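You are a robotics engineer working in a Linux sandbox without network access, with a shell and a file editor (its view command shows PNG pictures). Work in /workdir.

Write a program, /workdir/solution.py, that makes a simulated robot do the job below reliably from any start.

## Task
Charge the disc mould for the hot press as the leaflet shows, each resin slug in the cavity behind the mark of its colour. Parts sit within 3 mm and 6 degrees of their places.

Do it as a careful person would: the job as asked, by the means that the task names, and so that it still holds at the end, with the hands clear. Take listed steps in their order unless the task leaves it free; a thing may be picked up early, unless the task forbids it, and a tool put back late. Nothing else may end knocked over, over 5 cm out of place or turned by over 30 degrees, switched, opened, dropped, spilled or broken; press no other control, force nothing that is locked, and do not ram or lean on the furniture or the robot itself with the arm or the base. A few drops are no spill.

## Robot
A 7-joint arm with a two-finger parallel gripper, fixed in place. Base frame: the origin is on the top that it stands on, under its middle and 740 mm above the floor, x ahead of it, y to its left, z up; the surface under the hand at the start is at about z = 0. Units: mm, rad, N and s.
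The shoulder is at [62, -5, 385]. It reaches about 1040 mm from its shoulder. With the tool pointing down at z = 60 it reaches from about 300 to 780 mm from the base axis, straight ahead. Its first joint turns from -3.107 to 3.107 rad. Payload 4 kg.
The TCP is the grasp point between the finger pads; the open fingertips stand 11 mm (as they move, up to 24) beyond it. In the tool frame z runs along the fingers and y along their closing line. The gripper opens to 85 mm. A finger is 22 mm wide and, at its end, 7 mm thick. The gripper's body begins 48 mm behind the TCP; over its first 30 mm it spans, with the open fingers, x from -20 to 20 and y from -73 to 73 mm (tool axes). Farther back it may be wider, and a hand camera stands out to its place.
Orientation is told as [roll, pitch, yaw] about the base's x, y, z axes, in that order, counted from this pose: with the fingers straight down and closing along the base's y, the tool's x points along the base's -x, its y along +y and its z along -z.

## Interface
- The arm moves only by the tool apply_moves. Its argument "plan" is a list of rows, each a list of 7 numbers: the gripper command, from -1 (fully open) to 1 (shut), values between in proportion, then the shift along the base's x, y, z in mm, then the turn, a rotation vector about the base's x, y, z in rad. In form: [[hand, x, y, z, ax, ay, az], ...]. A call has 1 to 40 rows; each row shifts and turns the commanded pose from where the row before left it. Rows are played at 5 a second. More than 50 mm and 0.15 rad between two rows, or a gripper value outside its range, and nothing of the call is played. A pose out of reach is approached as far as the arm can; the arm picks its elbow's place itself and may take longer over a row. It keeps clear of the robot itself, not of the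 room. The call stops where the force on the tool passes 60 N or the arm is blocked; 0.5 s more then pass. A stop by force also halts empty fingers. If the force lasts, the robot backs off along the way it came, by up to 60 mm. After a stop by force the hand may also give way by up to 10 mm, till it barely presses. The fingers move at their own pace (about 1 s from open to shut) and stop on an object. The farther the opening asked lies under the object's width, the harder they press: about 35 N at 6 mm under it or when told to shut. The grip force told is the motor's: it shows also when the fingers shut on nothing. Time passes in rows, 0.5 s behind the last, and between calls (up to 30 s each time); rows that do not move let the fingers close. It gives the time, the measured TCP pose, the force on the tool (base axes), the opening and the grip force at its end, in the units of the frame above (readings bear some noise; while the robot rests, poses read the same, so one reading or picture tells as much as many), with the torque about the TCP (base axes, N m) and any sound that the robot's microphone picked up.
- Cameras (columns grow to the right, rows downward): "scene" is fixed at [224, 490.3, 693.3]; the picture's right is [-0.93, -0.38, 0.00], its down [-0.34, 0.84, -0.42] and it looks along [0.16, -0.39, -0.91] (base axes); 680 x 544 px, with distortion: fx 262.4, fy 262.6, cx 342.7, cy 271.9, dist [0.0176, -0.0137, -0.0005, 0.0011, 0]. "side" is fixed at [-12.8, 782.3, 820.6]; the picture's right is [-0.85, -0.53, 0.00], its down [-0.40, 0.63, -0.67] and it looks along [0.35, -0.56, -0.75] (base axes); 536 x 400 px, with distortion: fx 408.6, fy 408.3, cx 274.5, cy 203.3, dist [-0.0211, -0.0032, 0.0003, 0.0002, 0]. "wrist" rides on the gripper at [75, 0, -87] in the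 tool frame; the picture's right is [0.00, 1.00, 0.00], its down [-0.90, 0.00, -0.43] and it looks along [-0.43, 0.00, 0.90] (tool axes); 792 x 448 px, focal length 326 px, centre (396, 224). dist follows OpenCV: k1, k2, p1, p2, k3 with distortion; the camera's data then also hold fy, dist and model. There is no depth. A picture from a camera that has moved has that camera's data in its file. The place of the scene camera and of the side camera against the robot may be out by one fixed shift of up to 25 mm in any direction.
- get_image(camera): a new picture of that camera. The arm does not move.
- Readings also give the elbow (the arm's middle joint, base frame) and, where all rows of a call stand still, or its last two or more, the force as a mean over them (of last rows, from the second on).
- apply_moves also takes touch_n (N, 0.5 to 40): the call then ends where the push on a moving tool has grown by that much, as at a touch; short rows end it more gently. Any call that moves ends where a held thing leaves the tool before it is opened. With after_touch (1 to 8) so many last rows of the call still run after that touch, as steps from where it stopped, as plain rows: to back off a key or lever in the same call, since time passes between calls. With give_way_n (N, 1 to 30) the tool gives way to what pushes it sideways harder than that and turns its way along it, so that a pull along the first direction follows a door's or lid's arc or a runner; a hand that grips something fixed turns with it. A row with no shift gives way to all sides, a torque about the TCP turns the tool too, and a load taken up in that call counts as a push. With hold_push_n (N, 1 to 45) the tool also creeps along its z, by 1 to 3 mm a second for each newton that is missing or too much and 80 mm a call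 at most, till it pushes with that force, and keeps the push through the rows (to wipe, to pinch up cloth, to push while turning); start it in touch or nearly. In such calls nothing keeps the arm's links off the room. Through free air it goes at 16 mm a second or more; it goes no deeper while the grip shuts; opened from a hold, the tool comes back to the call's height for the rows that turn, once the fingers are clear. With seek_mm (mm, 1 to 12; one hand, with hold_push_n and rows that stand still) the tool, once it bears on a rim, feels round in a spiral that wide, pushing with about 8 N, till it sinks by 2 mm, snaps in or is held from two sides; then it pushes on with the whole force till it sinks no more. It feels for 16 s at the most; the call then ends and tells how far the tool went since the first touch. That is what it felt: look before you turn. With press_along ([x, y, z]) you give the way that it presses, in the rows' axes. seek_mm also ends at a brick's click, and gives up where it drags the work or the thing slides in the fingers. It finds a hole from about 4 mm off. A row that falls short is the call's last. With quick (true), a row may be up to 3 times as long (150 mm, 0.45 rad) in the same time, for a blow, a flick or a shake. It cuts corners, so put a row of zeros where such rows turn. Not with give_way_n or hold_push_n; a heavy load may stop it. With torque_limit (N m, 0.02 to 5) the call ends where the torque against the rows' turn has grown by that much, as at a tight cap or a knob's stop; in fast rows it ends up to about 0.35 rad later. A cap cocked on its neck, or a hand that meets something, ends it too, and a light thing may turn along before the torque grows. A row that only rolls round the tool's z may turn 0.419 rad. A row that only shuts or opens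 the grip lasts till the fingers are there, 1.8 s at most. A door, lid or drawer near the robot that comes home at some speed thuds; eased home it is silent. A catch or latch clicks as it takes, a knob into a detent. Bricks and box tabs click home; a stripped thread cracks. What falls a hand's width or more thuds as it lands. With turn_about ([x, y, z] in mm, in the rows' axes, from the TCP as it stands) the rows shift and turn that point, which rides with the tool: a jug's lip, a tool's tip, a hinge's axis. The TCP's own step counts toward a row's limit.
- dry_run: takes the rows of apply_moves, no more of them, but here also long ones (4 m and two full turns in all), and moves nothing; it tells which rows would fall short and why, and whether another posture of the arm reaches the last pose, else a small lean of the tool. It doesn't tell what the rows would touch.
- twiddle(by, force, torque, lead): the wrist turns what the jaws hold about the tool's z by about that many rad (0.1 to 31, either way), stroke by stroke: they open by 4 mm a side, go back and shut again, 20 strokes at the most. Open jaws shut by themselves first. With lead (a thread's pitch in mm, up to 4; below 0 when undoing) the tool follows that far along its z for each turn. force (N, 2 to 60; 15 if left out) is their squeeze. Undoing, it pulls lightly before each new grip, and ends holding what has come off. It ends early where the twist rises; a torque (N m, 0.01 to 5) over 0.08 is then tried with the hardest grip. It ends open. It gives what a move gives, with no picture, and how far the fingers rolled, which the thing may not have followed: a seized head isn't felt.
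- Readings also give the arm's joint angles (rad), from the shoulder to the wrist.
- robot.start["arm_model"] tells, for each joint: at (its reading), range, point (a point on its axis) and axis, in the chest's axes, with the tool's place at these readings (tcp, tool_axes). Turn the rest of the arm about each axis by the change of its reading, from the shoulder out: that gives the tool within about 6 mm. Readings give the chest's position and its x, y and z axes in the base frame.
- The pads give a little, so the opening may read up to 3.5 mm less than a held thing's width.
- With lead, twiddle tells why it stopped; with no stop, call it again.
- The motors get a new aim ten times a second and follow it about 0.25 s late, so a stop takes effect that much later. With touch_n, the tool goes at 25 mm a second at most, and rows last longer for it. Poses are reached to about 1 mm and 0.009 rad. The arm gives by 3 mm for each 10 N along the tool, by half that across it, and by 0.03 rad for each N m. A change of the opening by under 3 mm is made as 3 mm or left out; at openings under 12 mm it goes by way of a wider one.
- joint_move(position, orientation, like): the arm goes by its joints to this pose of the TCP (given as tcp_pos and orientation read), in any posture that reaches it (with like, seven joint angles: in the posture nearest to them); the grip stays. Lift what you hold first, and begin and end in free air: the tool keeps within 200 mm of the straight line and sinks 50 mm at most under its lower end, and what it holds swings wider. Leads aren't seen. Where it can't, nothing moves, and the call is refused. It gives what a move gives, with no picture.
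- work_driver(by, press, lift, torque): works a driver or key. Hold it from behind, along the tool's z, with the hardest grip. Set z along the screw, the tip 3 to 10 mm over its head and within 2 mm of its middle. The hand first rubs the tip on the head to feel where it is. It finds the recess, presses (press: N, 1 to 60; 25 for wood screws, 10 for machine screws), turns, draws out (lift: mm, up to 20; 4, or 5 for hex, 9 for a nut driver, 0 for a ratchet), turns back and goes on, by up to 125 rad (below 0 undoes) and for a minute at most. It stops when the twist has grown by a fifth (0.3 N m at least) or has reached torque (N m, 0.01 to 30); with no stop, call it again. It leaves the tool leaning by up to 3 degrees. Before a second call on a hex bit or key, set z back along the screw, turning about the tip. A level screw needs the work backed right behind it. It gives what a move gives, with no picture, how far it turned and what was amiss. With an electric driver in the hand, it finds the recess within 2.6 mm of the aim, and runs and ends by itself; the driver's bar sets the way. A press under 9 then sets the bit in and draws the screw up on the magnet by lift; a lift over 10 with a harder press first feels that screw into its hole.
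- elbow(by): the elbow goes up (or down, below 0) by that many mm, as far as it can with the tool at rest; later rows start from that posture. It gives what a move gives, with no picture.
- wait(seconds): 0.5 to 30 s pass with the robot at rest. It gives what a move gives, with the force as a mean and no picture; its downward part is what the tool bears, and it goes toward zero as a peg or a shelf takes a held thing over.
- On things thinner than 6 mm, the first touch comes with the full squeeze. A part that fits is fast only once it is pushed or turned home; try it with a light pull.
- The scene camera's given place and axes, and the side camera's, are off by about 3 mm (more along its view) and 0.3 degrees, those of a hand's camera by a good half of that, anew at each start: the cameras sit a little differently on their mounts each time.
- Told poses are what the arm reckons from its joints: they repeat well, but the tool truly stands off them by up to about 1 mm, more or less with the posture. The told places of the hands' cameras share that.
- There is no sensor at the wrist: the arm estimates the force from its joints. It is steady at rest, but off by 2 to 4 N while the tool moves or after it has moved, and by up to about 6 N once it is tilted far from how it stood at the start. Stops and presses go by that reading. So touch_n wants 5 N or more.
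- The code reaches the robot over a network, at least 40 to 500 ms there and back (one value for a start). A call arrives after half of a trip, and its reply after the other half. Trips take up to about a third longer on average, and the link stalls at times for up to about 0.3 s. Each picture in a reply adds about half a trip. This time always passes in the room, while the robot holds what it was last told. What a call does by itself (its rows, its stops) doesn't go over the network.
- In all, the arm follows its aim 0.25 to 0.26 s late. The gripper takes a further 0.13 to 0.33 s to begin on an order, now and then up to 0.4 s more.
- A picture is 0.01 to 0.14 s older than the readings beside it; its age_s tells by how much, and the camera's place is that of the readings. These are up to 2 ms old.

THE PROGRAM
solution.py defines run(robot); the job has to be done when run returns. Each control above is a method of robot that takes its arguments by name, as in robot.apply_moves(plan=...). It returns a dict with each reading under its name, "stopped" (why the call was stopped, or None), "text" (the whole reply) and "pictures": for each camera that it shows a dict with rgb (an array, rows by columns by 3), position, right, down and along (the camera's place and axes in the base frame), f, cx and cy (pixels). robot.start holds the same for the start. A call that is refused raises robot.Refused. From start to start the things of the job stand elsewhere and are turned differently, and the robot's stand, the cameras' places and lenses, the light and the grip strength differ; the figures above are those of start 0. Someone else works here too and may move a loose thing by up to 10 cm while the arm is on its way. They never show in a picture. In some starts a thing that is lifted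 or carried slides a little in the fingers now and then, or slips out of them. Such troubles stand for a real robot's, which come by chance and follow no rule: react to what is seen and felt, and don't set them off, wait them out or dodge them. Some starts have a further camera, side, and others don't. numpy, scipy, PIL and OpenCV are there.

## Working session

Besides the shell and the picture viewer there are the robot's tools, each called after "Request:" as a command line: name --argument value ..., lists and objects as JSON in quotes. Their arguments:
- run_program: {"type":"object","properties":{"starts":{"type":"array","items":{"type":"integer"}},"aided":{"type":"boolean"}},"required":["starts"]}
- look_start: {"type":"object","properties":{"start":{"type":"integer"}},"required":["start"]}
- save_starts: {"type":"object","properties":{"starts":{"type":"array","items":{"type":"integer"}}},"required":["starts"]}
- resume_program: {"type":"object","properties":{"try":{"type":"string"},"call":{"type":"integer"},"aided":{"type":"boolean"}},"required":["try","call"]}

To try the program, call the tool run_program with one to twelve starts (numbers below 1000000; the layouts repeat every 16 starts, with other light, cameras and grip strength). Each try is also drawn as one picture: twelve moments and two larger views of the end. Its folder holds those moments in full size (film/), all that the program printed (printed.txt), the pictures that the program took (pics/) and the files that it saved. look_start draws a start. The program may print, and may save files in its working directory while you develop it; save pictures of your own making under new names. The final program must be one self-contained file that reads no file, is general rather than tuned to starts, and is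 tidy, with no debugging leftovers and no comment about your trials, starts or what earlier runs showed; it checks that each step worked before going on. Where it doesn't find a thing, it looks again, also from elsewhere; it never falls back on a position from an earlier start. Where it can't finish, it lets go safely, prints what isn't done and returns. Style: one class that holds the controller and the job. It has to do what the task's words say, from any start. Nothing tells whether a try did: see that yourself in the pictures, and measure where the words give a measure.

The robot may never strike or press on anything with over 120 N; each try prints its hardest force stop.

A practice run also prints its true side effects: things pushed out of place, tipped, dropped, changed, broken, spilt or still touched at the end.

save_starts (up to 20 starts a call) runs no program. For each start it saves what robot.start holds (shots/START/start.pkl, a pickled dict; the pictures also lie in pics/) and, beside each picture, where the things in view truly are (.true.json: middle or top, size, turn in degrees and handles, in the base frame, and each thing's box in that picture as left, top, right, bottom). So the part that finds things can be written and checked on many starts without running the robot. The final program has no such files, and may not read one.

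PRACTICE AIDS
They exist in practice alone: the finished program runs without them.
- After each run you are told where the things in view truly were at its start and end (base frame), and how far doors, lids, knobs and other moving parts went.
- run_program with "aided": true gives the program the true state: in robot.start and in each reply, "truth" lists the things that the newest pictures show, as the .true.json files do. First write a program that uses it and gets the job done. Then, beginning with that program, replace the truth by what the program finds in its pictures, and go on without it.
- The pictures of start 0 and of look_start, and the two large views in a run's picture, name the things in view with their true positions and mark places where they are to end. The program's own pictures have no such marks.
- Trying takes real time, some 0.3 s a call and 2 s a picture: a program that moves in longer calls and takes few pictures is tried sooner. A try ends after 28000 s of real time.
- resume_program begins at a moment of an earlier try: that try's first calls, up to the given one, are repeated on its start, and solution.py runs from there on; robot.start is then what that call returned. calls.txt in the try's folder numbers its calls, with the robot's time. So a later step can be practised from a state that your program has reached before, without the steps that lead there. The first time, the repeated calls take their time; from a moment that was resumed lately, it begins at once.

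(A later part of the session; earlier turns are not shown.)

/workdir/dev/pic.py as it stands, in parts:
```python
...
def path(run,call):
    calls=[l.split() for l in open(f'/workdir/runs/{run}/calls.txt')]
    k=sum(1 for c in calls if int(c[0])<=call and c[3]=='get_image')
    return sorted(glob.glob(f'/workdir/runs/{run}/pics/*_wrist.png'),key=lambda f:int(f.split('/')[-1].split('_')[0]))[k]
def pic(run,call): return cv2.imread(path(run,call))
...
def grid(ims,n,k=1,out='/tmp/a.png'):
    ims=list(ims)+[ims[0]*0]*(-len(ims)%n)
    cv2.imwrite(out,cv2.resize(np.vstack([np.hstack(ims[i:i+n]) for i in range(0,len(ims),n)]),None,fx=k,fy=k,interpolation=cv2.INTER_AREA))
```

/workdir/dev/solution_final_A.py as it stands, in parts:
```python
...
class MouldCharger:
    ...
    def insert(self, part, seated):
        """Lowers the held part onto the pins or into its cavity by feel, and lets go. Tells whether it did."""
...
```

Request:
run_program --starts '[128,129,130,131,132,133,134,135]'

```text
start 128: the program ran to its end; ended at 315 s after 214 calls; force stops 0; side effects: none; picture: runs/026_start128/film.png
truly, at the start (base frame, mm): mould bolster middle [330.0, 200.0, 46.0], turned -90.0 degrees; brass liner plate middle [220.0, -98.0, 21.0], turned -76.0 degrees; cavity block middle [304.0, -76.0, 33.0], turned -76.0 degrees; pressure plate middle [388.0, -54.0, 25.0], turned -76.0 degrees; yellow resin slug middle [309.0, 447.0, 16.0], turned -90.0 degrees; mould punch middle [394.0, 639.0, 16.0], turned -27.0 degrees; black resin slug middle [309.0, 579.0, 16.0], turned -90.0 degrees; mould punch middle [381.0, 513.0, 23.0], turned -90.0 degrees; green resin slug middle [309.0, 381.0, 16.0], turned -90.0 degrees; mould punch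 middle [381.0, 447.0, 23.0], turned -90.0 degrees; blue resin slug middle [322.0, 528.0, 16.0], turned 129.0 degrees; mould punch middle [381.0, 381.0, 23.0], turned -90.0 degrees; disc mould leaflet middle [563.0, 186.0, 133.0], turned -90.0 degrees; plate board middle [304.0, -76.0, 10.0], turned -76.0 degrees
truly, at the end (base frame, mm): mould bolster middle [330.0, 200.0, 46.0], turned -90.0 degrees; brass liner plate middle [330.0, 200.0, 20.0], turned 90.0 degrees; cavity block middle [252.0, -90.0, 33.0], turned -76.0 degrees; pressure plate middle [388.0, -54.0, 25.0], turned -76.0 degrees; yellow resin slug middle [309.0, 447.0, 16.0], turned -90.0 degrees; mould punch middle [394.0, 639.0, 16.0], turned -27.0 degrees; black resin slug middle [309.0, 579.0, 16.0], turned -90.0 degrees; mould punch middle [381.0, 513.0, 23.0], turned -90.0 degrees; green resin slug middle [309.0, 381.0, 16.0], turned -90.0 degrees; mould punch middle [381.0, 447.0, 23.0], turned -90.0 degrees; blue resin slug middle [322.0, 528.0, 16.0], turned 129.0 degrees; mould punch middle [381.0, 381.0, 23.0], turned -90.0 degrees; disc mould leaflet middle [563.0, 186.0, 133.0], turned -90.0 degrees; plate board middle [304.0, -76.0, 10.0], turned -76.0 degrees; charge board middle [345.0, 480.0, 4.0], turned -90.0 degrees
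Stopped: a cavity block could not be put in its place. Not in place: cavity block, slug, slug, slug, slug, punch, punch, punch, punch, pressure plate.

start 129: the program ran to its end; ended at 765 s after 515 calls; force stops 0; side effects: none; picture: runs/026_start129/film.png
truly, at the start (base frame, mm): mould bolster middle [280.0, 200.0, 46.0], turned -90.0 degrees; brass liner plate middle [185.0, -68.0, 21.0], turned -98.0 degrees; cavity block middle [271.0, -80.0, 33.0], turned -98.0 degrees; pressure plate middle [357.0, -92.0, 25.0], turned -98.0 degrees; yellow resin slug middle [259.0, 447.0, 16.0], turned -90.0 degrees; mould punch middle [359.0, 629.0, 16.0], turned -4.0 degrees; black resin slug middle [267.0, 609.0, 16.0], turned -112.0 degrees; mould punch middle [331.0, 513.0, 23.0], turned -90.0 degrees; green resin slug middle [259.0, 381.0, 16.0], turned -90.0 degrees; mould punch middle [331.0, 447.0, 23.0], turned -90.0 degrees; blue resin slug middle [259.0, 513.0, 16.0], turned -90.0 degrees; mould punch middle [480.0, 501.0, 15.0], turned 23.0 degrees; disc mould leaflet middle [530.0, 231.0, 133.0], turned -91.0 degrees
truly, at the end (base frame, mm): mould bolster middle [280.0, 200.0, 46.0], turned -90.0 degrees; brass liner plate middle [280.0, 201.0, 20.0], turned 90.0 degrees; cavity block middle [280.0, 201.0, 34.0], turned 90.0 degrees; pressure plate middle [280.0, 201.0, 72.0], turned 90.0 degrees; yellow resin slug middle [280.0, 260.0, 29.0], turned -66.0 degrees; mould punch middle [280.0, 140.0, 52.0], turned -16.0 degrees; black resin slug middle [280.0, 220.0, 29.0], turned -149.0 degrees; mould punch middle [280.0, 220.0, 52.0], turned -74.0 degrees; green resin slug middle [280.0, 181.0, 29.0], turned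 -109.0 degrees; mould punch middle [280.0, 260.0, 52.0], turned -82.0 degrees; blue resin slug middle [280.0, 140.0, 29.0], turned -90.0 degrees; mould punch middle [280.0, 180.0, 52.0], turned 38.0 degrees; disc mould leaflet middle [530.0, 231.0, 133.0], turned -91.0 degrees; plate board middle [271.0, -80.0, 10.0], turned -98.0 degrees; charge board middle [295.0, 480.0, 4.0], turned -90.0 degrees
The mould is charged.

start 130: the program ran to its end; ended at 1030 s after 610 calls; force stops 0; side effects: pm charge green on the floor; picture: runs/026_start130/film.png
truly, at the start (base frame, mm): mould bolster middle [330.0, 200.0, 46.0], turned -90.0 degrees; brass liner plate middle [208.0, -93.0, 21.0], turned -84.0 degrees; cavity block middle [295.0, -84.0, 33.0], turned -84.0 degrees; pressure plate middle [381.0, -75.0, 25.0], turned -84.0 degrees; yellow resin slug middle [309.0, 447.0, 16.0], turned -90.0 degrees; mould punch middle [370.0, 624.0, 19.0], turned -84.0 degrees; black resin slug middle [309.0, 579.0, 16.0], turned -90.0 degrees; mould punch middle [381.0, 513.0, 23.0], turned -90.0 degrees; green resin slug middle [309.0, 381.0, 16.0], turned -90.0 degrees; mould punch middle [381.0, 447.0, 23.0], turned -90.0 degrees; blue resin slug middle [296.0, 511.0, 16.0], turned -76.0 degrees; mould punch middle [504.0, 675.0, 15.0], turned 67.0 degrees; disc mould leaflet middle [556.0, 176.0, 133.0], turned -93.0 degrees; charge board middle [345.0, 480.0, 4.0], turned -90.0 degrees
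truly, at the end (base frame, mm): mould bolster middle [330.0, 200.0, 46.0], turned -90.0 degrees; brass liner plate middle [330.0, 200.0, 20.0], turned 90.0 degrees; cavity block middle [330.0, 200.0, 34.0], turned 90.0 degrees; pressure plate middle [381.0, -75.0, 25.0], turned -84.0 degrees; yellow resin slug middle [330.0, 260.0, 29.0], turned -13.0 degrees; mould punch middle [370.0, 624.0, 19.0], turned -84.0 degrees; black resin slug middle [331.0, 220.0, 29.0], turned -124.0 degrees; mould punch middle [381.0, 513.0, 23.0], turned -90.0 degrees; green resin slug middle [-1370.0, 3883.0, -732.0], turned -113.0 degrees; mould punch middle [381.0, 447.0, 23.0], turned -90.0 degrees; blue resin slug middle [330.0, 139.0, 29.0], turned -48.0 degrees; mould punch middle [504.0, 675.0, 15.0], turned 67.0 degrees; charge board middle [345.0, 480.0, 4.0], turned -90.0 degrees
Stopped: a slug could not be put in its place. Not in place: slug, punch, punch, punch, punch, pressure plate.

start 131: the program ran to its end; ended at 680 s after 481 calls; force stops 0; side effects: none; picture: runs/026_start131/film.png
truly, at the start (base frame, mm): mould bolster middle [330.0, 250.0, 46.0], turned -90.0 degrees; brass liner plate middle [228.0, -2.0, 21.0], turned -90.0 degrees; cavity block middle [315.0, -2.0, 33.0], turned -90.0 degrees; pressure plate middle [402.0, -2.0, 25.0], turned -90.0 degrees; yellow resin slug middle [309.0, 497.0, 16.0], turned -90.0 degrees; mould punch middle [410.0, 626.0, 23.0], turned 44.0 degrees; black resin slug middle [309.0, 629.0, 16.0], turned -90.0 degrees; mould punch middle [381.0, 563.0, 23.0], turned -90.0 degrees; green resin slug middle [309.0, 431.0, 16.0], turned -90.0 degrees; mould punch middle [381.0, 497.0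, 23.0], turned -90.0 degrees; blue resin slug middle [324.0, 581.0, 16.0], turned 60.0 degrees; mould punch middle [234.0, 672.0, 15.0], turned -50.0 degrees; disc mould leaflet middle [570.0, 280.0, 133.0], turned -87.0 degrees; charge board middle [345.0, 530.0, 4.0], turned -90.0 degrees
truly, at the end (base frame, mm): mould bolster middle [330.0, 250.0, 46.0], turned -90.0 degrees; brass liner plate middle [330.0, 250.0, 20.0], turned 90.0 degrees; cavity block middle [330.0, 251.0, 34.0], turned 90.0 degrees; pressure plate middle [330.0, 251.0, 72.0], turned 90.0 degrees; yellow resin slug middle [330.0, 311.0, 29.0], turned -76.0 degrees; mould punch middle [330.0, 230.0, 52.0], turned 48.0 degrees; black resin slug middle [330.0, 270.0, 29.0], turned -121.0 degrees; mould punch middle [329.0, 270.0, 52.0], turned -81.0 degrees; green resin slug middle [330.0, 231.0, 29.0], turned -113.0 degrees; mould punch middle [330.0, 311.0, 52.0], turned -67.0 degrees; blue resin slug middle [330.0, 190.0, 29.0], turned 87.0 degrees; mould punch middle [330.0, 190.0, 52.0], turned -40.0 degrees; disc mould leaflet middle [570.0, 280.0, 133.0], turned -87.0 degrees; plate board middle [315.0, -2.0, 10.0], turned -90.0 degrees; charge board middle [345.0, 530.0, 4.0], turned -90.0 degrees
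The mould is charged.

start 132: the program ran to its end; ended at 877 s after 586 calls; force stops 0; side effects: none; picture: runs/026_start132/film.png
truly, at the start (base frame, mm): mould bolster middle [330.0, 150.0, 46.0], turned -90.0 degrees; brass liner plate middle [215.0, -122.0, 21.0], turned -93.0 degrees; cavity block middle [302.0, -126.0, 33.0], turned -93.0 degrees; pressure plate middle [389.0, -130.0, 25.0], turned -93.0 degrees; yellow resin slug middle [309.0, 397.0, 16.0], turned -90.0 degrees; mould punch middle [311.0, 573.0, 19.0], turned -155.0 degrees; black resin slug middle [316.0, 514.0, 16.0], turned 25.0 degrees; mould punch middle [381.0, 463.0, 23.0], turned -90.0 degrees; green resin slug middle [309.0, 331.0, 16.0], turned -90.0 degrees; mould punch middle [381.0, 397.0, 23.0], turned -90.0 degrees; blue resin slug middle [309.0, 463.0, 16.0], turned -90.0 degrees; mould punch middle [549.0, 570.0, 15.0], turned -73.0 degrees; disc mould leaflet middle [542.0, 111.0, 133.0], turned -89.0 degrees; plate board middle [302.0, -126.0, 10.0], turned -93.0 degrees
truly, at the end (base frame, mm): mould bolster middle [330.0, 150.0, 46.0], turned -90.0 degrees; brass liner plate middle [330.0, 150.0, 20.0], turned 90.0 degrees; cavity block middle [330.0, 150.0, 34.0], turned 90.0 degrees; pressure plate middle [330.0, 151.0, 72.0], turned 90.0 degrees; yellow resin slug middle [331.0, 210.0, 29.0], turned -59.0 degrees; mould punch middle [330.0, 129.0, 52.0], turned -28.0 degrees; black resin slug middle [330.0, 169.0, 29.0], turned -6.0 degrees; mould punch middle [330.0, 210.0, 52.0], turned -72.0 degrees; green resin slug middle [330.0, 129.0, 29.0], turned -119.0 degrees; mould punch middle [331.0, 170.0, 52.0], turned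 -66.0 degrees; blue resin slug middle [330.0, 90.0, 29.0], turned -64.0 degrees; mould punch middle [330.0, 89.0, 52.0], turned -34.0 degrees; disc mould leaflet middle [542.0, 111.0, 133.0], turned -89.0 degrees; plate board middle [302.0, -126.0, 10.0], turned -93.0 degrees; charge board middle [345.0, 430.0, 4.0], turned -90.0 degrees
The mould is charged.

start 133: the program ran to its end; ended at 715 s after 523 calls; force stops 0; side effects: none; picture: runs/026_start133/film.png
truly, at the start (base frame, mm): mould bolster middle [330.0, 150.0, 46.0], turned -90.0 degrees; brass liner plate middle [231.0, -101.0, 21.0], turned -100.0 degrees; cavity block middle [317.0, -115.0, 33.0], turned -100.0 degrees; pressure plate middle [403.0, -130.0, 25.0], turned -100.0 degrees; yellow resin slug middle [309.0, 397.0, 16.0], turned -90.0 degrees; mould punch middle [426.0, 576.0, 16.0], turned -49.0 degrees; black resin slug middle [318.0, 559.0, 16.0], turned 145.0 degrees; mould punch middle [381.0, 463.0, 23.0], turned -90.0 degrees; green resin slug middle [309.0, 331.0, 16.0], turned -90.0 degrees; mould punch middle [381.0, 397.0, 23.0], turned -90.0 degrees; blue resin slug middle [305.0, 446.0, 16.0], turned -19.0 degrees; mould punch middle [553.0, 447.0, 15.0], turned -12.0 degrees; disc mould leaflet middle [575.0, 139.0, 133.0], turned -90.0 degrees; plate board middle [317.0, -115.0, 10.0], turned -100.0 degrees
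truly, at the end (base frame, mm): mould bolster middle [330.0, 150.0, 46.0], turned -90.0 degrees; brass liner plate middle [330.0, 150.0, 20.0], turned 90.0 degrees; cavity block middle [330.0, 151.0, 34.0], turned 90.0 degrees; pressure plate middle [330.0, 151.0, 72.0], turned 90.0 degrees; yellow resin slug middle [329.0, 211.0, 29.0], turned -65.0 degrees; mould punch middle [329.0, 91.0, 52.0], turned -38.0 degrees; black resin slug middle [329.0, 171.0, 29.0], turned 112.0 degrees; mould punch middle [330.0, 170.0, 52.0], turned -67.0 degrees; green resin slug middle [330.0, 131.0, 29.0], turned -126.0 degrees; mould punch middle [330.0, 210.0, 52.0], turned -58.0 degrees; blue resin slug middle [330.0, 91.0, 29.0], turned 3.0 degrees; mould punch middle [330.0, 131.0, 52.0], turned 11.0 degrees; disc mould leaflet middle [575.0, 139.0, 133.0], turned -90.0 degrees; plate board middle [317.0, -115.0, 10.0], turned -100.0 degrees; charge board middle [345.0, 430.0, 4.0], turned -90.0 degrees
The mould is charged.

start 134: the program ran to its end; ended at 675 s after 500 calls; force stops 0; side effects: none; picture: runs/026_start134/film.png
truly, at the start (base frame, mm): mould bolster middle [280.0, 200.0, 46.0], turned -90.0 degrees; brass liner plate middle [192.0, -113.0, 21.0], turned -82.0 degrees; cavity block middle [278.0, -101.0, 33.0], turned -82.0 degrees; pressure plate middle [365.0, -89.0, 25.0], turned -82.0 degrees; yellow resin slug middle [259.0, 447.0, 16.0], turned -90.0 degrees; mould punch middle [331.0, 579.0, 23.0], turned -90.0 degrees; black resin slug middle [259.0, 579.0, 16.0], turned -90.0 degrees; mould punch middle [331.0, 513.0, 23.0], turned -90.0 degrees; green resin slug middle [259.0, 381.0, 16.0], turned -90.0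 degrees; mould punch middle [331.0, 447.0, 23.0], turned -90.0 degrees; blue resin slug middle [259.0, 513.0, 16.0], turned -90.0 degrees; mould punch middle [169.0, 493.0, 15.0], turned -152.0 degrees; charge board middle [295.0, 480.0, 4.0], turned -90.0 degrees
truly, at the end (base frame, mm): mould bolster middle [280.0, 200.0, 46.0], turned -90.0 degrees; brass liner plate middle [280.0, 200.0, 20.0], turned 90.0 degrees; cavity block middle [281.0, 200.0, 34.0], turned 90.0 degrees; pressure plate middle [280.0, 200.0, 72.0], turned 90.0 degrees; yellow resin slug middle [281.0, 260.0, 29.0], turned -68.0 degrees; mould punch middle [281.0, 181.0, 52.0], turned -80.0 degrees; black resin slug middle [281.0, 220.0, 29.0], turned -112.0 degrees; mould punch middle [281.0, 220.0, 52.0], turned -73.0 degrees; green resin slug middle [280.0, 181.0, 29.0], turned -112.0 degrees; mould punch middle [281.0, 260.0, 52.0], turned -73.0 degrees; blue resin slug middle [280.0, 140.0, 29.0], turned 117.0 degrees; mould punch middle [281.0, 141.0, 52.0], turned -161.0 degrees; disc mould leaflet middle [525.0, 175.0, 133.0], turned -91.0 degrees; plate board middle [278.0, -101.0, 10.0], turned -82.0 degrees; charge board middle [295.0, 480.0, 4.0], turned -90.0 degrees
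The mould is charged.

start 135: the program ran to its end; ended at 635 s after 472 calls; force stops 0; side effects: none; picture: runs/026_start135/film.png
truly, at the start (base frame, mm): mould bolster middle [280.0, 200.0, 46.0], turned -90.0 degrees; brass liner plate middle [188.0, -113.0, 21.0], turned -98.0 degrees; cavity block middle [275.0, -126.0, 33.0], turned -98.0 degrees; pressure plate middle [361.0, -138.0, 25.0], turned -98.0 degrees; yellow resin slug middle [259.0, 447.0, 16.0], turned -90.0 degrees; mould punch middle [361.0, 599.0, 23.0], turned -114.0 degrees; black resin slug middle [259.0, 579.0, 16.0], turned -90.0 degrees; mould punch middle [331.0, 513.0, 23.0], turned -90.0 degrees; green resin slug middle [259.0, 381.0, 16.0], turned -90.0 degrees; mould punch middle [331.0, 447.0, 23.0], turned -90.0 degrees; blue resin slug middle [259.0, 513.0, 16.0], turned -90.0 degrees; mould punch middle [289.0, 690.0, 15.0], turned 147.0 degrees; disc mould leaflet middle [496.0, 243.0, 133.0], turned -93.0 degrees; charge board middle [295.0, 480.0, 4.0], turned -90.0 degrees
truly, at the end (base frame, mm): mould bolster middle [280.0, 200.0, 46.0], turned -90.0 degrees; brass liner plate middle [280.0, 200.0, 20.0], turned 90.0 degrees; cavity block middle [280.0, 200.0, 34.0], turned 90.0 degrees; pressure plate middle [280.0, 200.0, 72.0], turned 90.0 degrees; yellow resin slug middle [279.0, 261.0, 29.0], turned -58.0 degrees; mould punch middle [280.0, 180.0, 52.0], turned -68.0 degrees; black resin slug middle [280.0, 221.0, 29.0], turned -124.0 degrees; mould punch middle [280.0, 261.0, 52.0], turned -83.0 degrees; green resin slug middle [280.0, 181.0, 29.0], turned -109.0 degrees; mould punch middle [279.0, 220.0, 52.0], turned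 -77.0 degrees; blue resin slug middle [280.0, 141.0, 29.0], turned -83.0 degrees; mould punch middle [280.0, 141.0, 52.0], turned 23.0 degrees; disc mould leaflet middle [496.0, 243.0, 133.0], turned -93.0 degrees; plate board middle [275.0, -126.0, 10.0], turned -98.0 degrees; charge board middle [295.0, 480.0, 4.0], turned -90.0 degrees
The mould is charged.
```

```bash
cd /workdir && md5sum solution.py && ls runs/026_start128 runs/026_start128/pics | head -60 && cat runs/026_start128/printed.txt && cut -c1-220 runs/026_start128/calls.txt | sed -n 60,220p
```

```text
6828a98b4b2b03eebdff6b362ae4db37  solution.py
runs/026_start128:
calls.txt
film
film.png
pics
printed.txt
solution.py

runs/026_start128/pics:
000_scene.json
000_scene.png
000_side.json
000_side.png
000_wrist.json
000_wrist.png
005_wrist.json
005_wrist.png
008_wrist.json
008_wrist.png
012_wrist.json
012_wrist.png
016_wrist.json
016_wrist.png
020_wrist.json
020_wrist.png
023_wrist.json
023_wrist.png
027_wrist.json
027_wrist.png
031_wrist.json
031_wrist.png
034_wrist.json
034_wrist.png
038_wrist.json
038_wrist.png
041_wrist.json
041_wrist.png
045_wrist.json
045_wrist.png
048_wrist.json
048_wrist.png
054_wrist.json
054_wrist.png
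058_wrist.json
058_wrist.png
068_wrist.json
068_wrist.png
071_wrist.json
071_wrist.png
082_wrist.json
082_wrist.png
085_wrist.json
085_wrist.png
089_wrist.json
089_wrist.png
092_wrist.json
092_wrist.png
098_wrist.json
098_wrist.png
101_wrist.json
Stopped: a cavity block could not be put in its place. Not in place: cavity block, slug, slug, slug, slug, punch, punch, punch, punch, pressure plate.
60 116.8 s apply_moves
61 122.0 s apply_moves
62 123.3 s apply_moves
63 124.5 s apply_moves
64 126.1 s apply_moves
65 129.1 s apply_moves
66 130.2 s wait
67 130.2 s get_image
68 131.7 s apply_moves
69 132.8 s wait
70 132.9 s get_image
71 136.0 s apply_moves
72 137.1 s wait
73 137.1 s get_image
74 138.6 s apply_moves
75 139.7 s wait
76 139.8 s get_image
77 140.3 s dry_run
78 143.7 s apply_moves
79 144.5 s apply_moves
80 145.6 s wait
81 145.7 s get_image
82 146.9 s apply_moves
83 148.0 s wait
84 148.1 s get_image
85 149.0 s apply_moves
86 150.8 s apply_moves
87 152.7 s apply_moves
88 154.5 s apply_moves
89 156.1 s apply_moves
90 156.9 s apply_moves
91 160.3 s apply_moves
92 161.4 s wait
93 161.5 s get_image
94 162.9 s apply_moves
95 164.0 s wait
96 164.1 s get_image
97 176.4 s apply_moves
98 177.4 s wait
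99 177.6 s get_image
100 179.1 s apply_moves
101 180.1 s wait
102 180.2 s get_image
103 181.0 s dry_run
104 181.5 s dry_run
105 182.3 s dry_run
106 182.8 s dry_run
107 183.5 s dry_run
108 183.8 s dry_run
109 184.3 s dry_run
110 184.9 s dry_run
111 185.2 s dry_run
112 185.8 s dry_run
113 186.1 s dry_run
114 186.7 s dry_run
115 187.1 s dry_run
116 197.7 s apply_moves
117 198.9 s wait
118 199.0 s get_image
119 200.4 s apply_moves
120 201.5 s wait
121 201.6 s get_image
122 202.7 s dry_run
123 202.9 s dry_run
124 203.5 s dry_run
125 204.3 s dry_run
126 204.8 s dry_run
127 205.5 s dry_run
128 205.8 s dry_run
129 206.3 s dry_run
130 207.2 s dry_run
131 207.5 s dry_run
132 208.2 s dry_run
133 208.5 s dry_run
134 209.1 s dry_run
135 209.6 s dry_run
136 220.0 s apply_moves
137 221.1 s wait
138 221.2 s get_image
139 222.6 s apply_moves
140 223.7 s wait
141 223.8 s get_image
142 224.9 s dry_run
143 225.2 s dry_run
144 225.8 s dry_run
145 226.6 s dry_run
146 227.0 s dry_run
147 227.8 s dry_run
148 228.2 s dry_run
149 228.8 s dry_run
150 230.0 s dry_run
151 230.3 s dry_run
152 230.9 s dry_run
153 231.3 s dry_run
154 232.0 s dry_run
155 232.4 s dry_run
156 244.0 s apply_moves
157 245.1 s wait
158 245.2 s get_image
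159 246.8 s apply_moves
160 247.9 s wait
161 248.0 s get_image
162 248.8 s dry_run
163 249.0 s dry_run
164 249.6 s dry_run
165 250.3 s dry_run
166 250.8 s dry_run
167 251.7 s dry_run
168 252.0 s dry_run
169 252.7 s dry_run
170 253.9 s dry_run
171 254.2 s dry_run
172 254.8 s dry_run
173 255.1 s dry_run
174 255.9 s dry_run
175 256.3 s dry_run
176 268.2 s apply_moves
177 269.3 s wait
178 269.4 s get_image
179 270.8 s apply_moves
180 271.9 s wait
181 272.0 s get_image
182 272.8 s dry_run
183 273.1 s dry_run
184 273.8 s dry_run
185 274.6 s dry_run
186 275.8 s dry_run
187 276.1 s dry_run
188 276.8 s dry_run
189 277.9 s dry_run
190 278.2 s dry_run
191 278.8 s dry_run
192 279.2 s dry_run
193 279.9 s dry_run
194 280.2 s dry_run
195 291.4 s apply_moves
196 292.4 s wait
197 292.5 s get_image
198 294.0 s apply_moves
199 295.1 s wait
200 295.1 s get_image
201 295.8 s dry_run
202 296.1 s dry_run
203 296.8 s dry_run
204 297.6 s dry_run
205 298.6 s dry_run
206 299.0 s dry_run
207 299.6 s dry_run
208 300.6 s dry_run
209 301.0 s dry_run
210 301.6 s dry_run
211 301.9 s dry_run
212 302.6 s dry_run
213 303.0 s dry_run
214 314.8 s apply_moves
```

View /workdir/runs/026_start128/film.png

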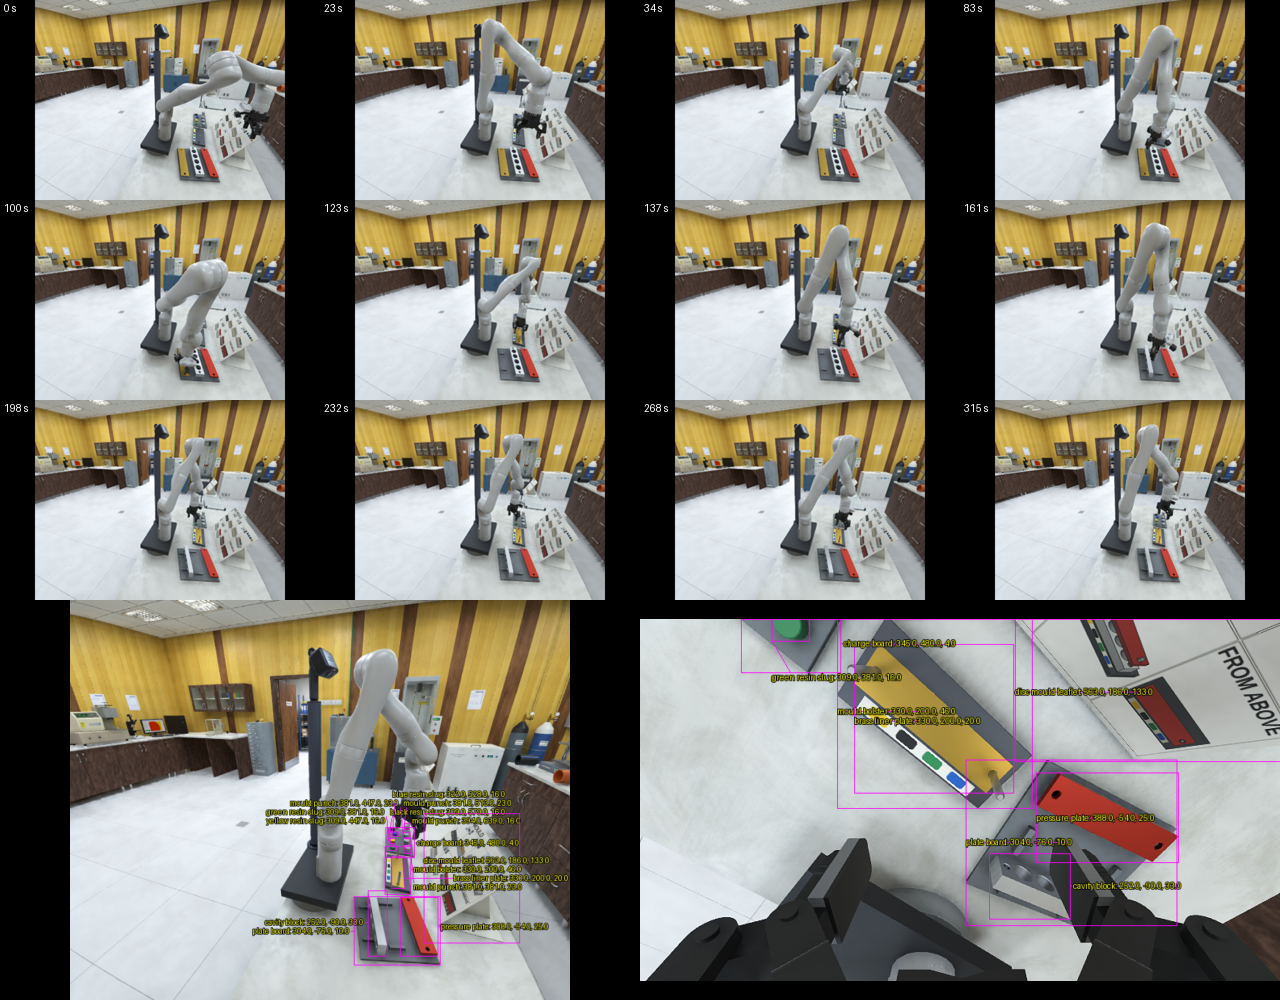

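```bash
cd /workdir && ls runs/026_start128/pics | grep png | tr '\n' ' '; cat dev/mosaic.py; cat dev/pic.py; cat dev/replay.py; ls runs/026_start128/film; sed -n 1,12p runs/026_start128/calls.txt
```

```text
000_scene.png 000_side.png 000_wrist.png 005_wrist.png 008_wrist.png 012_wrist.png 016_wrist.png 020_wrist.png 023_wrist.png 027_wrist.png 031_wrist.png 034_wrist.png 038_wrist.png 041_wrist.png 045_wrist.png 048_wrist.png 054_wrist.png 058_wrist.png 068_wrist.png 071_wrist.png 082_wrist.png 085_wrist.png 089_wrist.png 092_wrist.png 098_wrist.png 101_wrist.png 112_wrist.png 115_wrist.png 119_wrist.png 122_wrist.png 140_wrist.png 143_wrist.png 162_wrist.png 165_wrist.png 184_wrist.png 187_wrist.png 205_wrist.png 208_wrist.png 225_wrist.png 228_wrist.png import sys; sys.path.insert(0,'/workdir/dev')
from replay import *
ims=[]
for run in sys.argv[1:]:
    D=[d for d in dump(run) if d['caller']=='survey'][:9]; m,_=state(run,D[-1])
    S=4; W,H=1900//S,1300//S; acc=np.zeros((H,W,3)); best=np.full((H,W),1e9)
    sq=np.array([[0,-S,1000],[-S,0,1100],[0,0,0],[0,0,1.]])
    for d in D:
        v=view_of(m,run,d); K=np.array([[v.f,0,v.centre[0]],[0,v.f,v.centre[1]],[0,0,1]]); w=K@inv(m.camera(v))[:3]@sq
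        im,ok=(cv2.warpPerspective(l,w,(W,H),flags=cv2.INTER_LINEAR|cv2.WARP_INVERSE_MAP) for l in (np.ascontiguousarray(v.rgb[:,:,::-1]),v.clear))
        dep=w[2,0]*np.arange(W)+w[2,1]*np.arange(H)[:,None]+w[2,2]
        P=np.dstack(np.meshgrid(np.arange(W),np.arange(H)))@sq[:2,:2].T+sq[:2,2]; dist=norm(P-v.told[:2,3],axis=2)
        k=(ok>0)&(dep>50)&(dist<best); acc[k]=im[k]; best[k]=dist[k]
    acc=acc.astype(np.uint8)
    for x in range(-200,1001,200): cv2.line(acc,(0,(1000-x)//S),(8,(1000-x)//S),(0,0,255)); cv2.putText(acc,str(x),(10,(1000-x)//S+4),0,.35,(0,0,255))
    for y in range(-800,1101,200): cv2.line(acc,((1100-y)//S,H-8),((1100-y)//S,H),(0,0,255)); cv2.putText(acc,str(y),((1100-y)//S-10,H-10),0,.35,(0,0,255))
    ims.append(acc)
grid(ims,3)
import cv2,glob,json,numpy as np
def path(run,call):
    calls=[l.split() for l in open(f'/workdir/runs/{run}/calls.txt')]
    k=sum(1 for c in calls if int(c[0])<=call and c[3]=='get_image')
    return sorted(glob.glob(f'/workdir/runs/{run}/pics/*_wrist.png'),key=lambda f:int(f.split('/')[-1].split('_')[0]))[k]
def pic(run,call): return cv2.imread(path(run,call))
def crop(run,call,p,h=60,k=3):
    f=path(run,call); j=json.load(open(f[:-3]+'json')); im=cv2.copyMakeBorder(cv2.imread(f),*[h]*4,0)
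    l=np.array([j['right'],j['down'],j['along']])@(np.array(p,float)-j['position'])
    u,v=np.clip((j['f']*l[:2]/l[2]+[j['cx'],j['cy']]).astype(int),0,(792,448))
    return cv2.resize(im[v:v+2*h,u:u+2*h],None,fx=k,fy=k,interpolation=cv2.INTER_CUBIC)
def grid(ims,n,k=1,out='/tmp/a.png'):
    ims=list(ims)+[ims[0]*0]*(-len(ims)%n)
    cv2.imwrite(out,cv2.resize(np.vstack([np.hstack(ims[i:i+n]) for i in range(0,len(ims),n)]),None,fx=k,fy=k,interpolation=cv2.INTER_AREA))
import sys,pickle,time,glob,numpy as np,cv2
sys.path.insert(0,'/workdir/dev')
exec(open('/workdir/solution.py').read())
from pic import path,grid
M=MouldCharger
np.set_printoptions(precision=2,suppress=True,linewidth=200)
class R: start=dict(tcp_pos=[400,300,300],orientation=[0,0,3.1],arm_model=dict(point=[[62,-5,0]]),**{'chest position':[0,0,385]},grip_width=85)
def dump(run): return pickle.load(open(f'/workdir/runs/{run}/dump.pkl','rb'))
def view_of(m,run,d):
    m.tool=d['tool']; T=d['told']
    pic=dict(rgb=cv2.imread(path(run,d['call']))[:,:,::-1],right=T[:3,0],down=T[:3,1],along=T[:3,2],position=T[:3,3],f=d['f'],cx=d['centre'][0],cy=d['centre'][1])
    v=m.make_view(pic,d['opening']); v.rgb=pic['rgb']; return v
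def state(run,d):
    m=M(R); m.mount=d['mount']; m.marks=d['marks']; m.feasible=lambda legs:True; m.aim=d['tool']
    for t,p,s in zip(m.things,d['poses'],d['seated']): t.pose,t.seated=p,s
    m.held=None if d['held'] is None else m.parts[d['held']]; m.grasp=d['grasp']
    m.reply=dict(grip_width=d['opening'],clock=0)
    return m,view_of(m,run,d)
def at(run,call): return [d for d in dump(run) if d['call']==call][0]
def truth(d,part,place=None):
    c=[x for x in d['truth'] or [] if {'plate':'pressure'}.get(part.kind,part.kind) in x['name']]
    place=part.pose[:3,3] if place is None else place
    return min(c,key=lambda x:norm(x['centre']-place)) if c else None
def tilt(p): return np.degrees(np.arccos(np.clip(p[2,2],-1,1)))
def overlay(m,v,things,centre=None,h=70,k=3):
    im=cv2.resize(np.ascontiguousarray(v.rgb[:,:,::-1]),None,fx=k,fy=k,interpolation=cv2.INTER_CUBIC)
    for t in things:
        for p in m.trace(t.pose,m.visible_edges(t,v),v)[1]: cv2.circle(im,(int(round((p[0]+.5)*k-.5)),int(round((p[1]+.5)*k-.5))),1,(255,0,255),-1)
    if centre is None: return im
    u=np.clip(m.project(v,np.array(centre,float)),0,(792,448)).astype(int)*k
    return cv2.copyMakeBorder(im,*[h*k]*4,0)[u[1]:u[1]+2*h*k,u[0]:u[0]+2*h*k]
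00_0s.png
01_23s.png
02_34s.png
03_83s.png
04_100s.png
05_123s.png
06_137s.png
07_161s.png
08_198s.png
09_232s.png
10_268s.png
11_315s.png
1 1.8 s apply_moves
2 11.1 s joint_move
3 12.2 s wait
4 12.3 s get_image
5 13.2 s apply_moves
6 14.3 s wait
7 14.4 s get_image
8 17.2 s apply_moves
9 18.3 s wait
10 18.4 s get_image
11 22.6 s apply_moves
12 23.6 s wait
```

View /workdir/runs/026_start130/film.png

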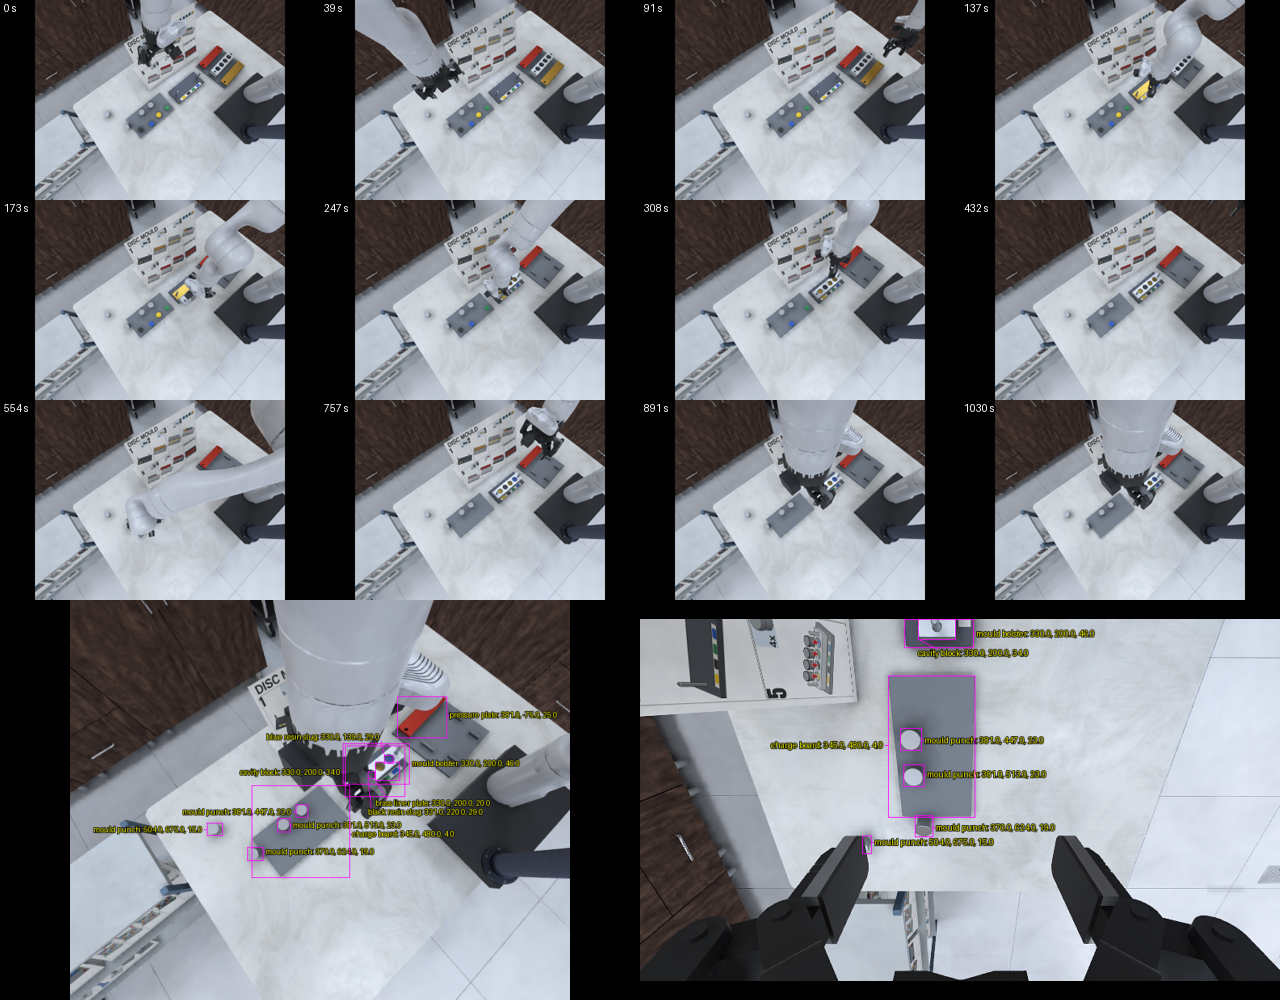

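```bash
cd /workdir && awk '$2>300 && $2<400' runs/026_start130/calls.txt | awk '{printf "%s:%s:%s  ", $1,$2,$4}'; echo; python - <<'EOF'
import sys; sys.path.insert(0,'/workdir/dev')
from pic import *
run='026_start128'
grid([pic(run,c) for c in (81,84,93,96,99,102)],2,0.8,'/tmp/a.png')
run='026_start130'
calls=[l.split() for l in open(f'/workdir/runs/{run}/calls.txt')]
cs=[int(c[0]) for c in calls if c[3]=='get_image' and 305<float(c[1])<400]
print(cs)
grid([pic(run,c) for c in cs[:12]],3,0.6,'/tmp/b.png')
EOF
```

```text
186:300.2:apply_moves  187:301.4:apply_moves  188:302.9:apply_moves  189:304.2:apply_moves  190:305.9:apply_moves  191:307.6:apply_moves  192:308.8:wait  193:308.9:get_image  194:310.6:apply_moves  195:311.7:wait  196:311.9:get_image  197:313.7:apply_moves  198:314.8:wait  199:315.0:get_image  200:316.6:apply_moves  201:317.8:wait  202:318.0:get_image  203:320.2:dry_run  204:321.8:apply_moves  205:322.6:apply_moves  206:323.9:wait  207:324.1:get_image  208:325.6:apply_moves  209:326.8:wait  210:327.0:get_image  211:328.0:apply_moves  212:330.1:apply_moves  213:331.8:apply_moves  214:333.3:apply_moves  215:336.1:apply_moves  216:338.0:apply_moves  217:338.9:apply_moves  218:340.1:apply_moves  219:341.3:wait  220:341.5:get_image  221:343.1:apply_moves  222:344.2:wait  223:344.4:get_image  224:350.6:apply_moves  225:351.8:wait  226:352.0:get_image  227:354.3:apply_moves  228:355.5:wait  229:355.7:get_image  230:363.3:apply_moves  231:364.2:apply_moves  232:365.4:wait  233:365.5:get_image  234:368.5:apply_moves  235:369.6:wait  236:369.8:get_image  237:374.2:apply_moves  238:375.4:wait  239:375.5:get_image  240:377.8:apply_moves  241:379.0:wait  242:379.2:get_image  243:381.2:apply_moves  244:382.3:wait  245:382.7:get_image  246:384.7:apply_moves  247:385.9:wait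  248:386.0:get_image  249:389.6:apply_moves  250:390.8:wait  251:391.0:get_image  252:394.6:apply_moves  253:395.8:wait  254:395.9:get_image  
[193, 196, 199, 202, 207, 210, 220, 223, 226, 229, 233, 236, 239, 242, 245, 248, 251, 254]
```

View /tmp/a.png

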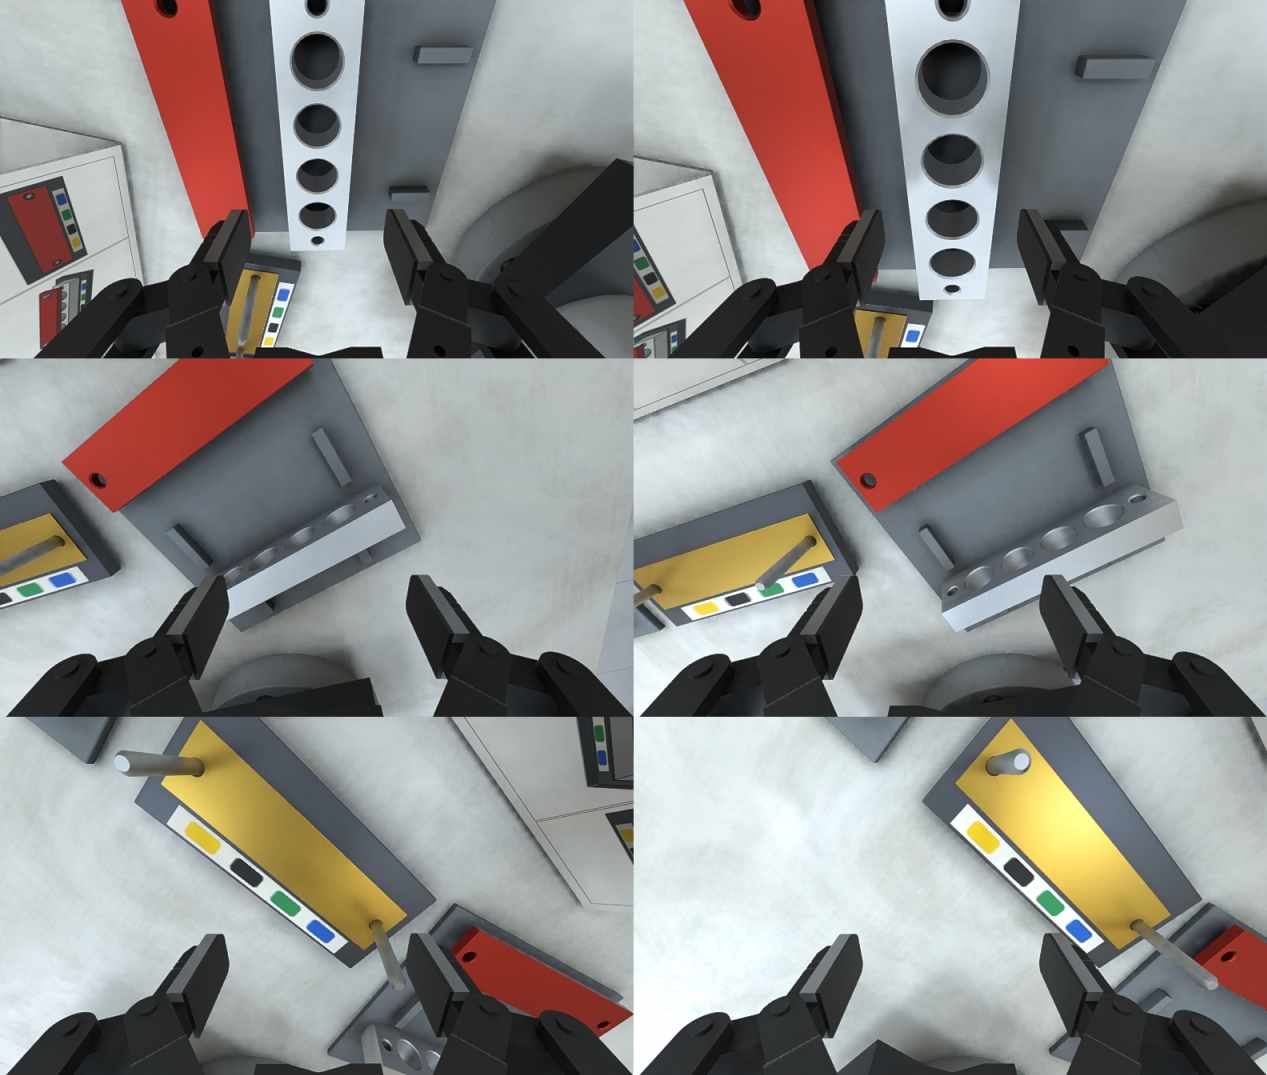

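View /tmp/b.png

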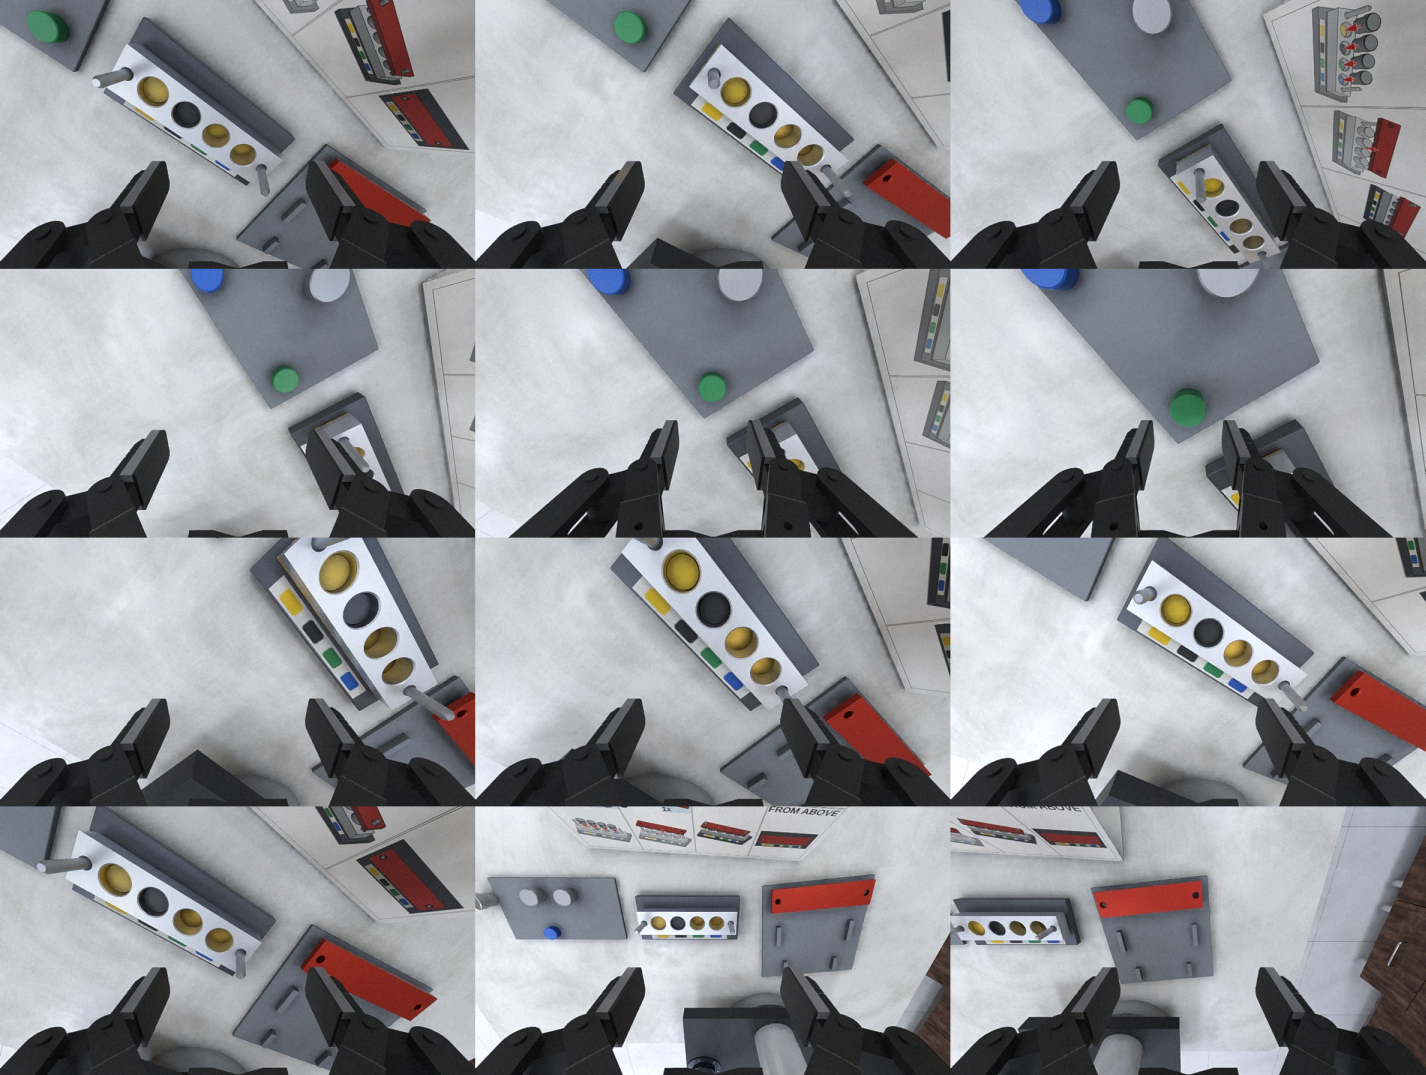

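```bash
cd /workdir && cat > solution.py <<'EOF'
import numpy as np
def run(robot):
    r = robot.start
    print({k: r[k] for k in ('clock', 'tcp_pos', 'orientation', 'grip_width', 'stopped')}, r['text'][:300])
    def show(r):
        print(r.get('clock'), [(np.round(x['centre']).tolist(), x.get('tilt')) for x in r.get('truth', []) if 'green' in x['name']])
    show(r)
    for i in range(14):
        show(robot.get_image(camera='scene'))
EOF
```

```text
(no output)
```

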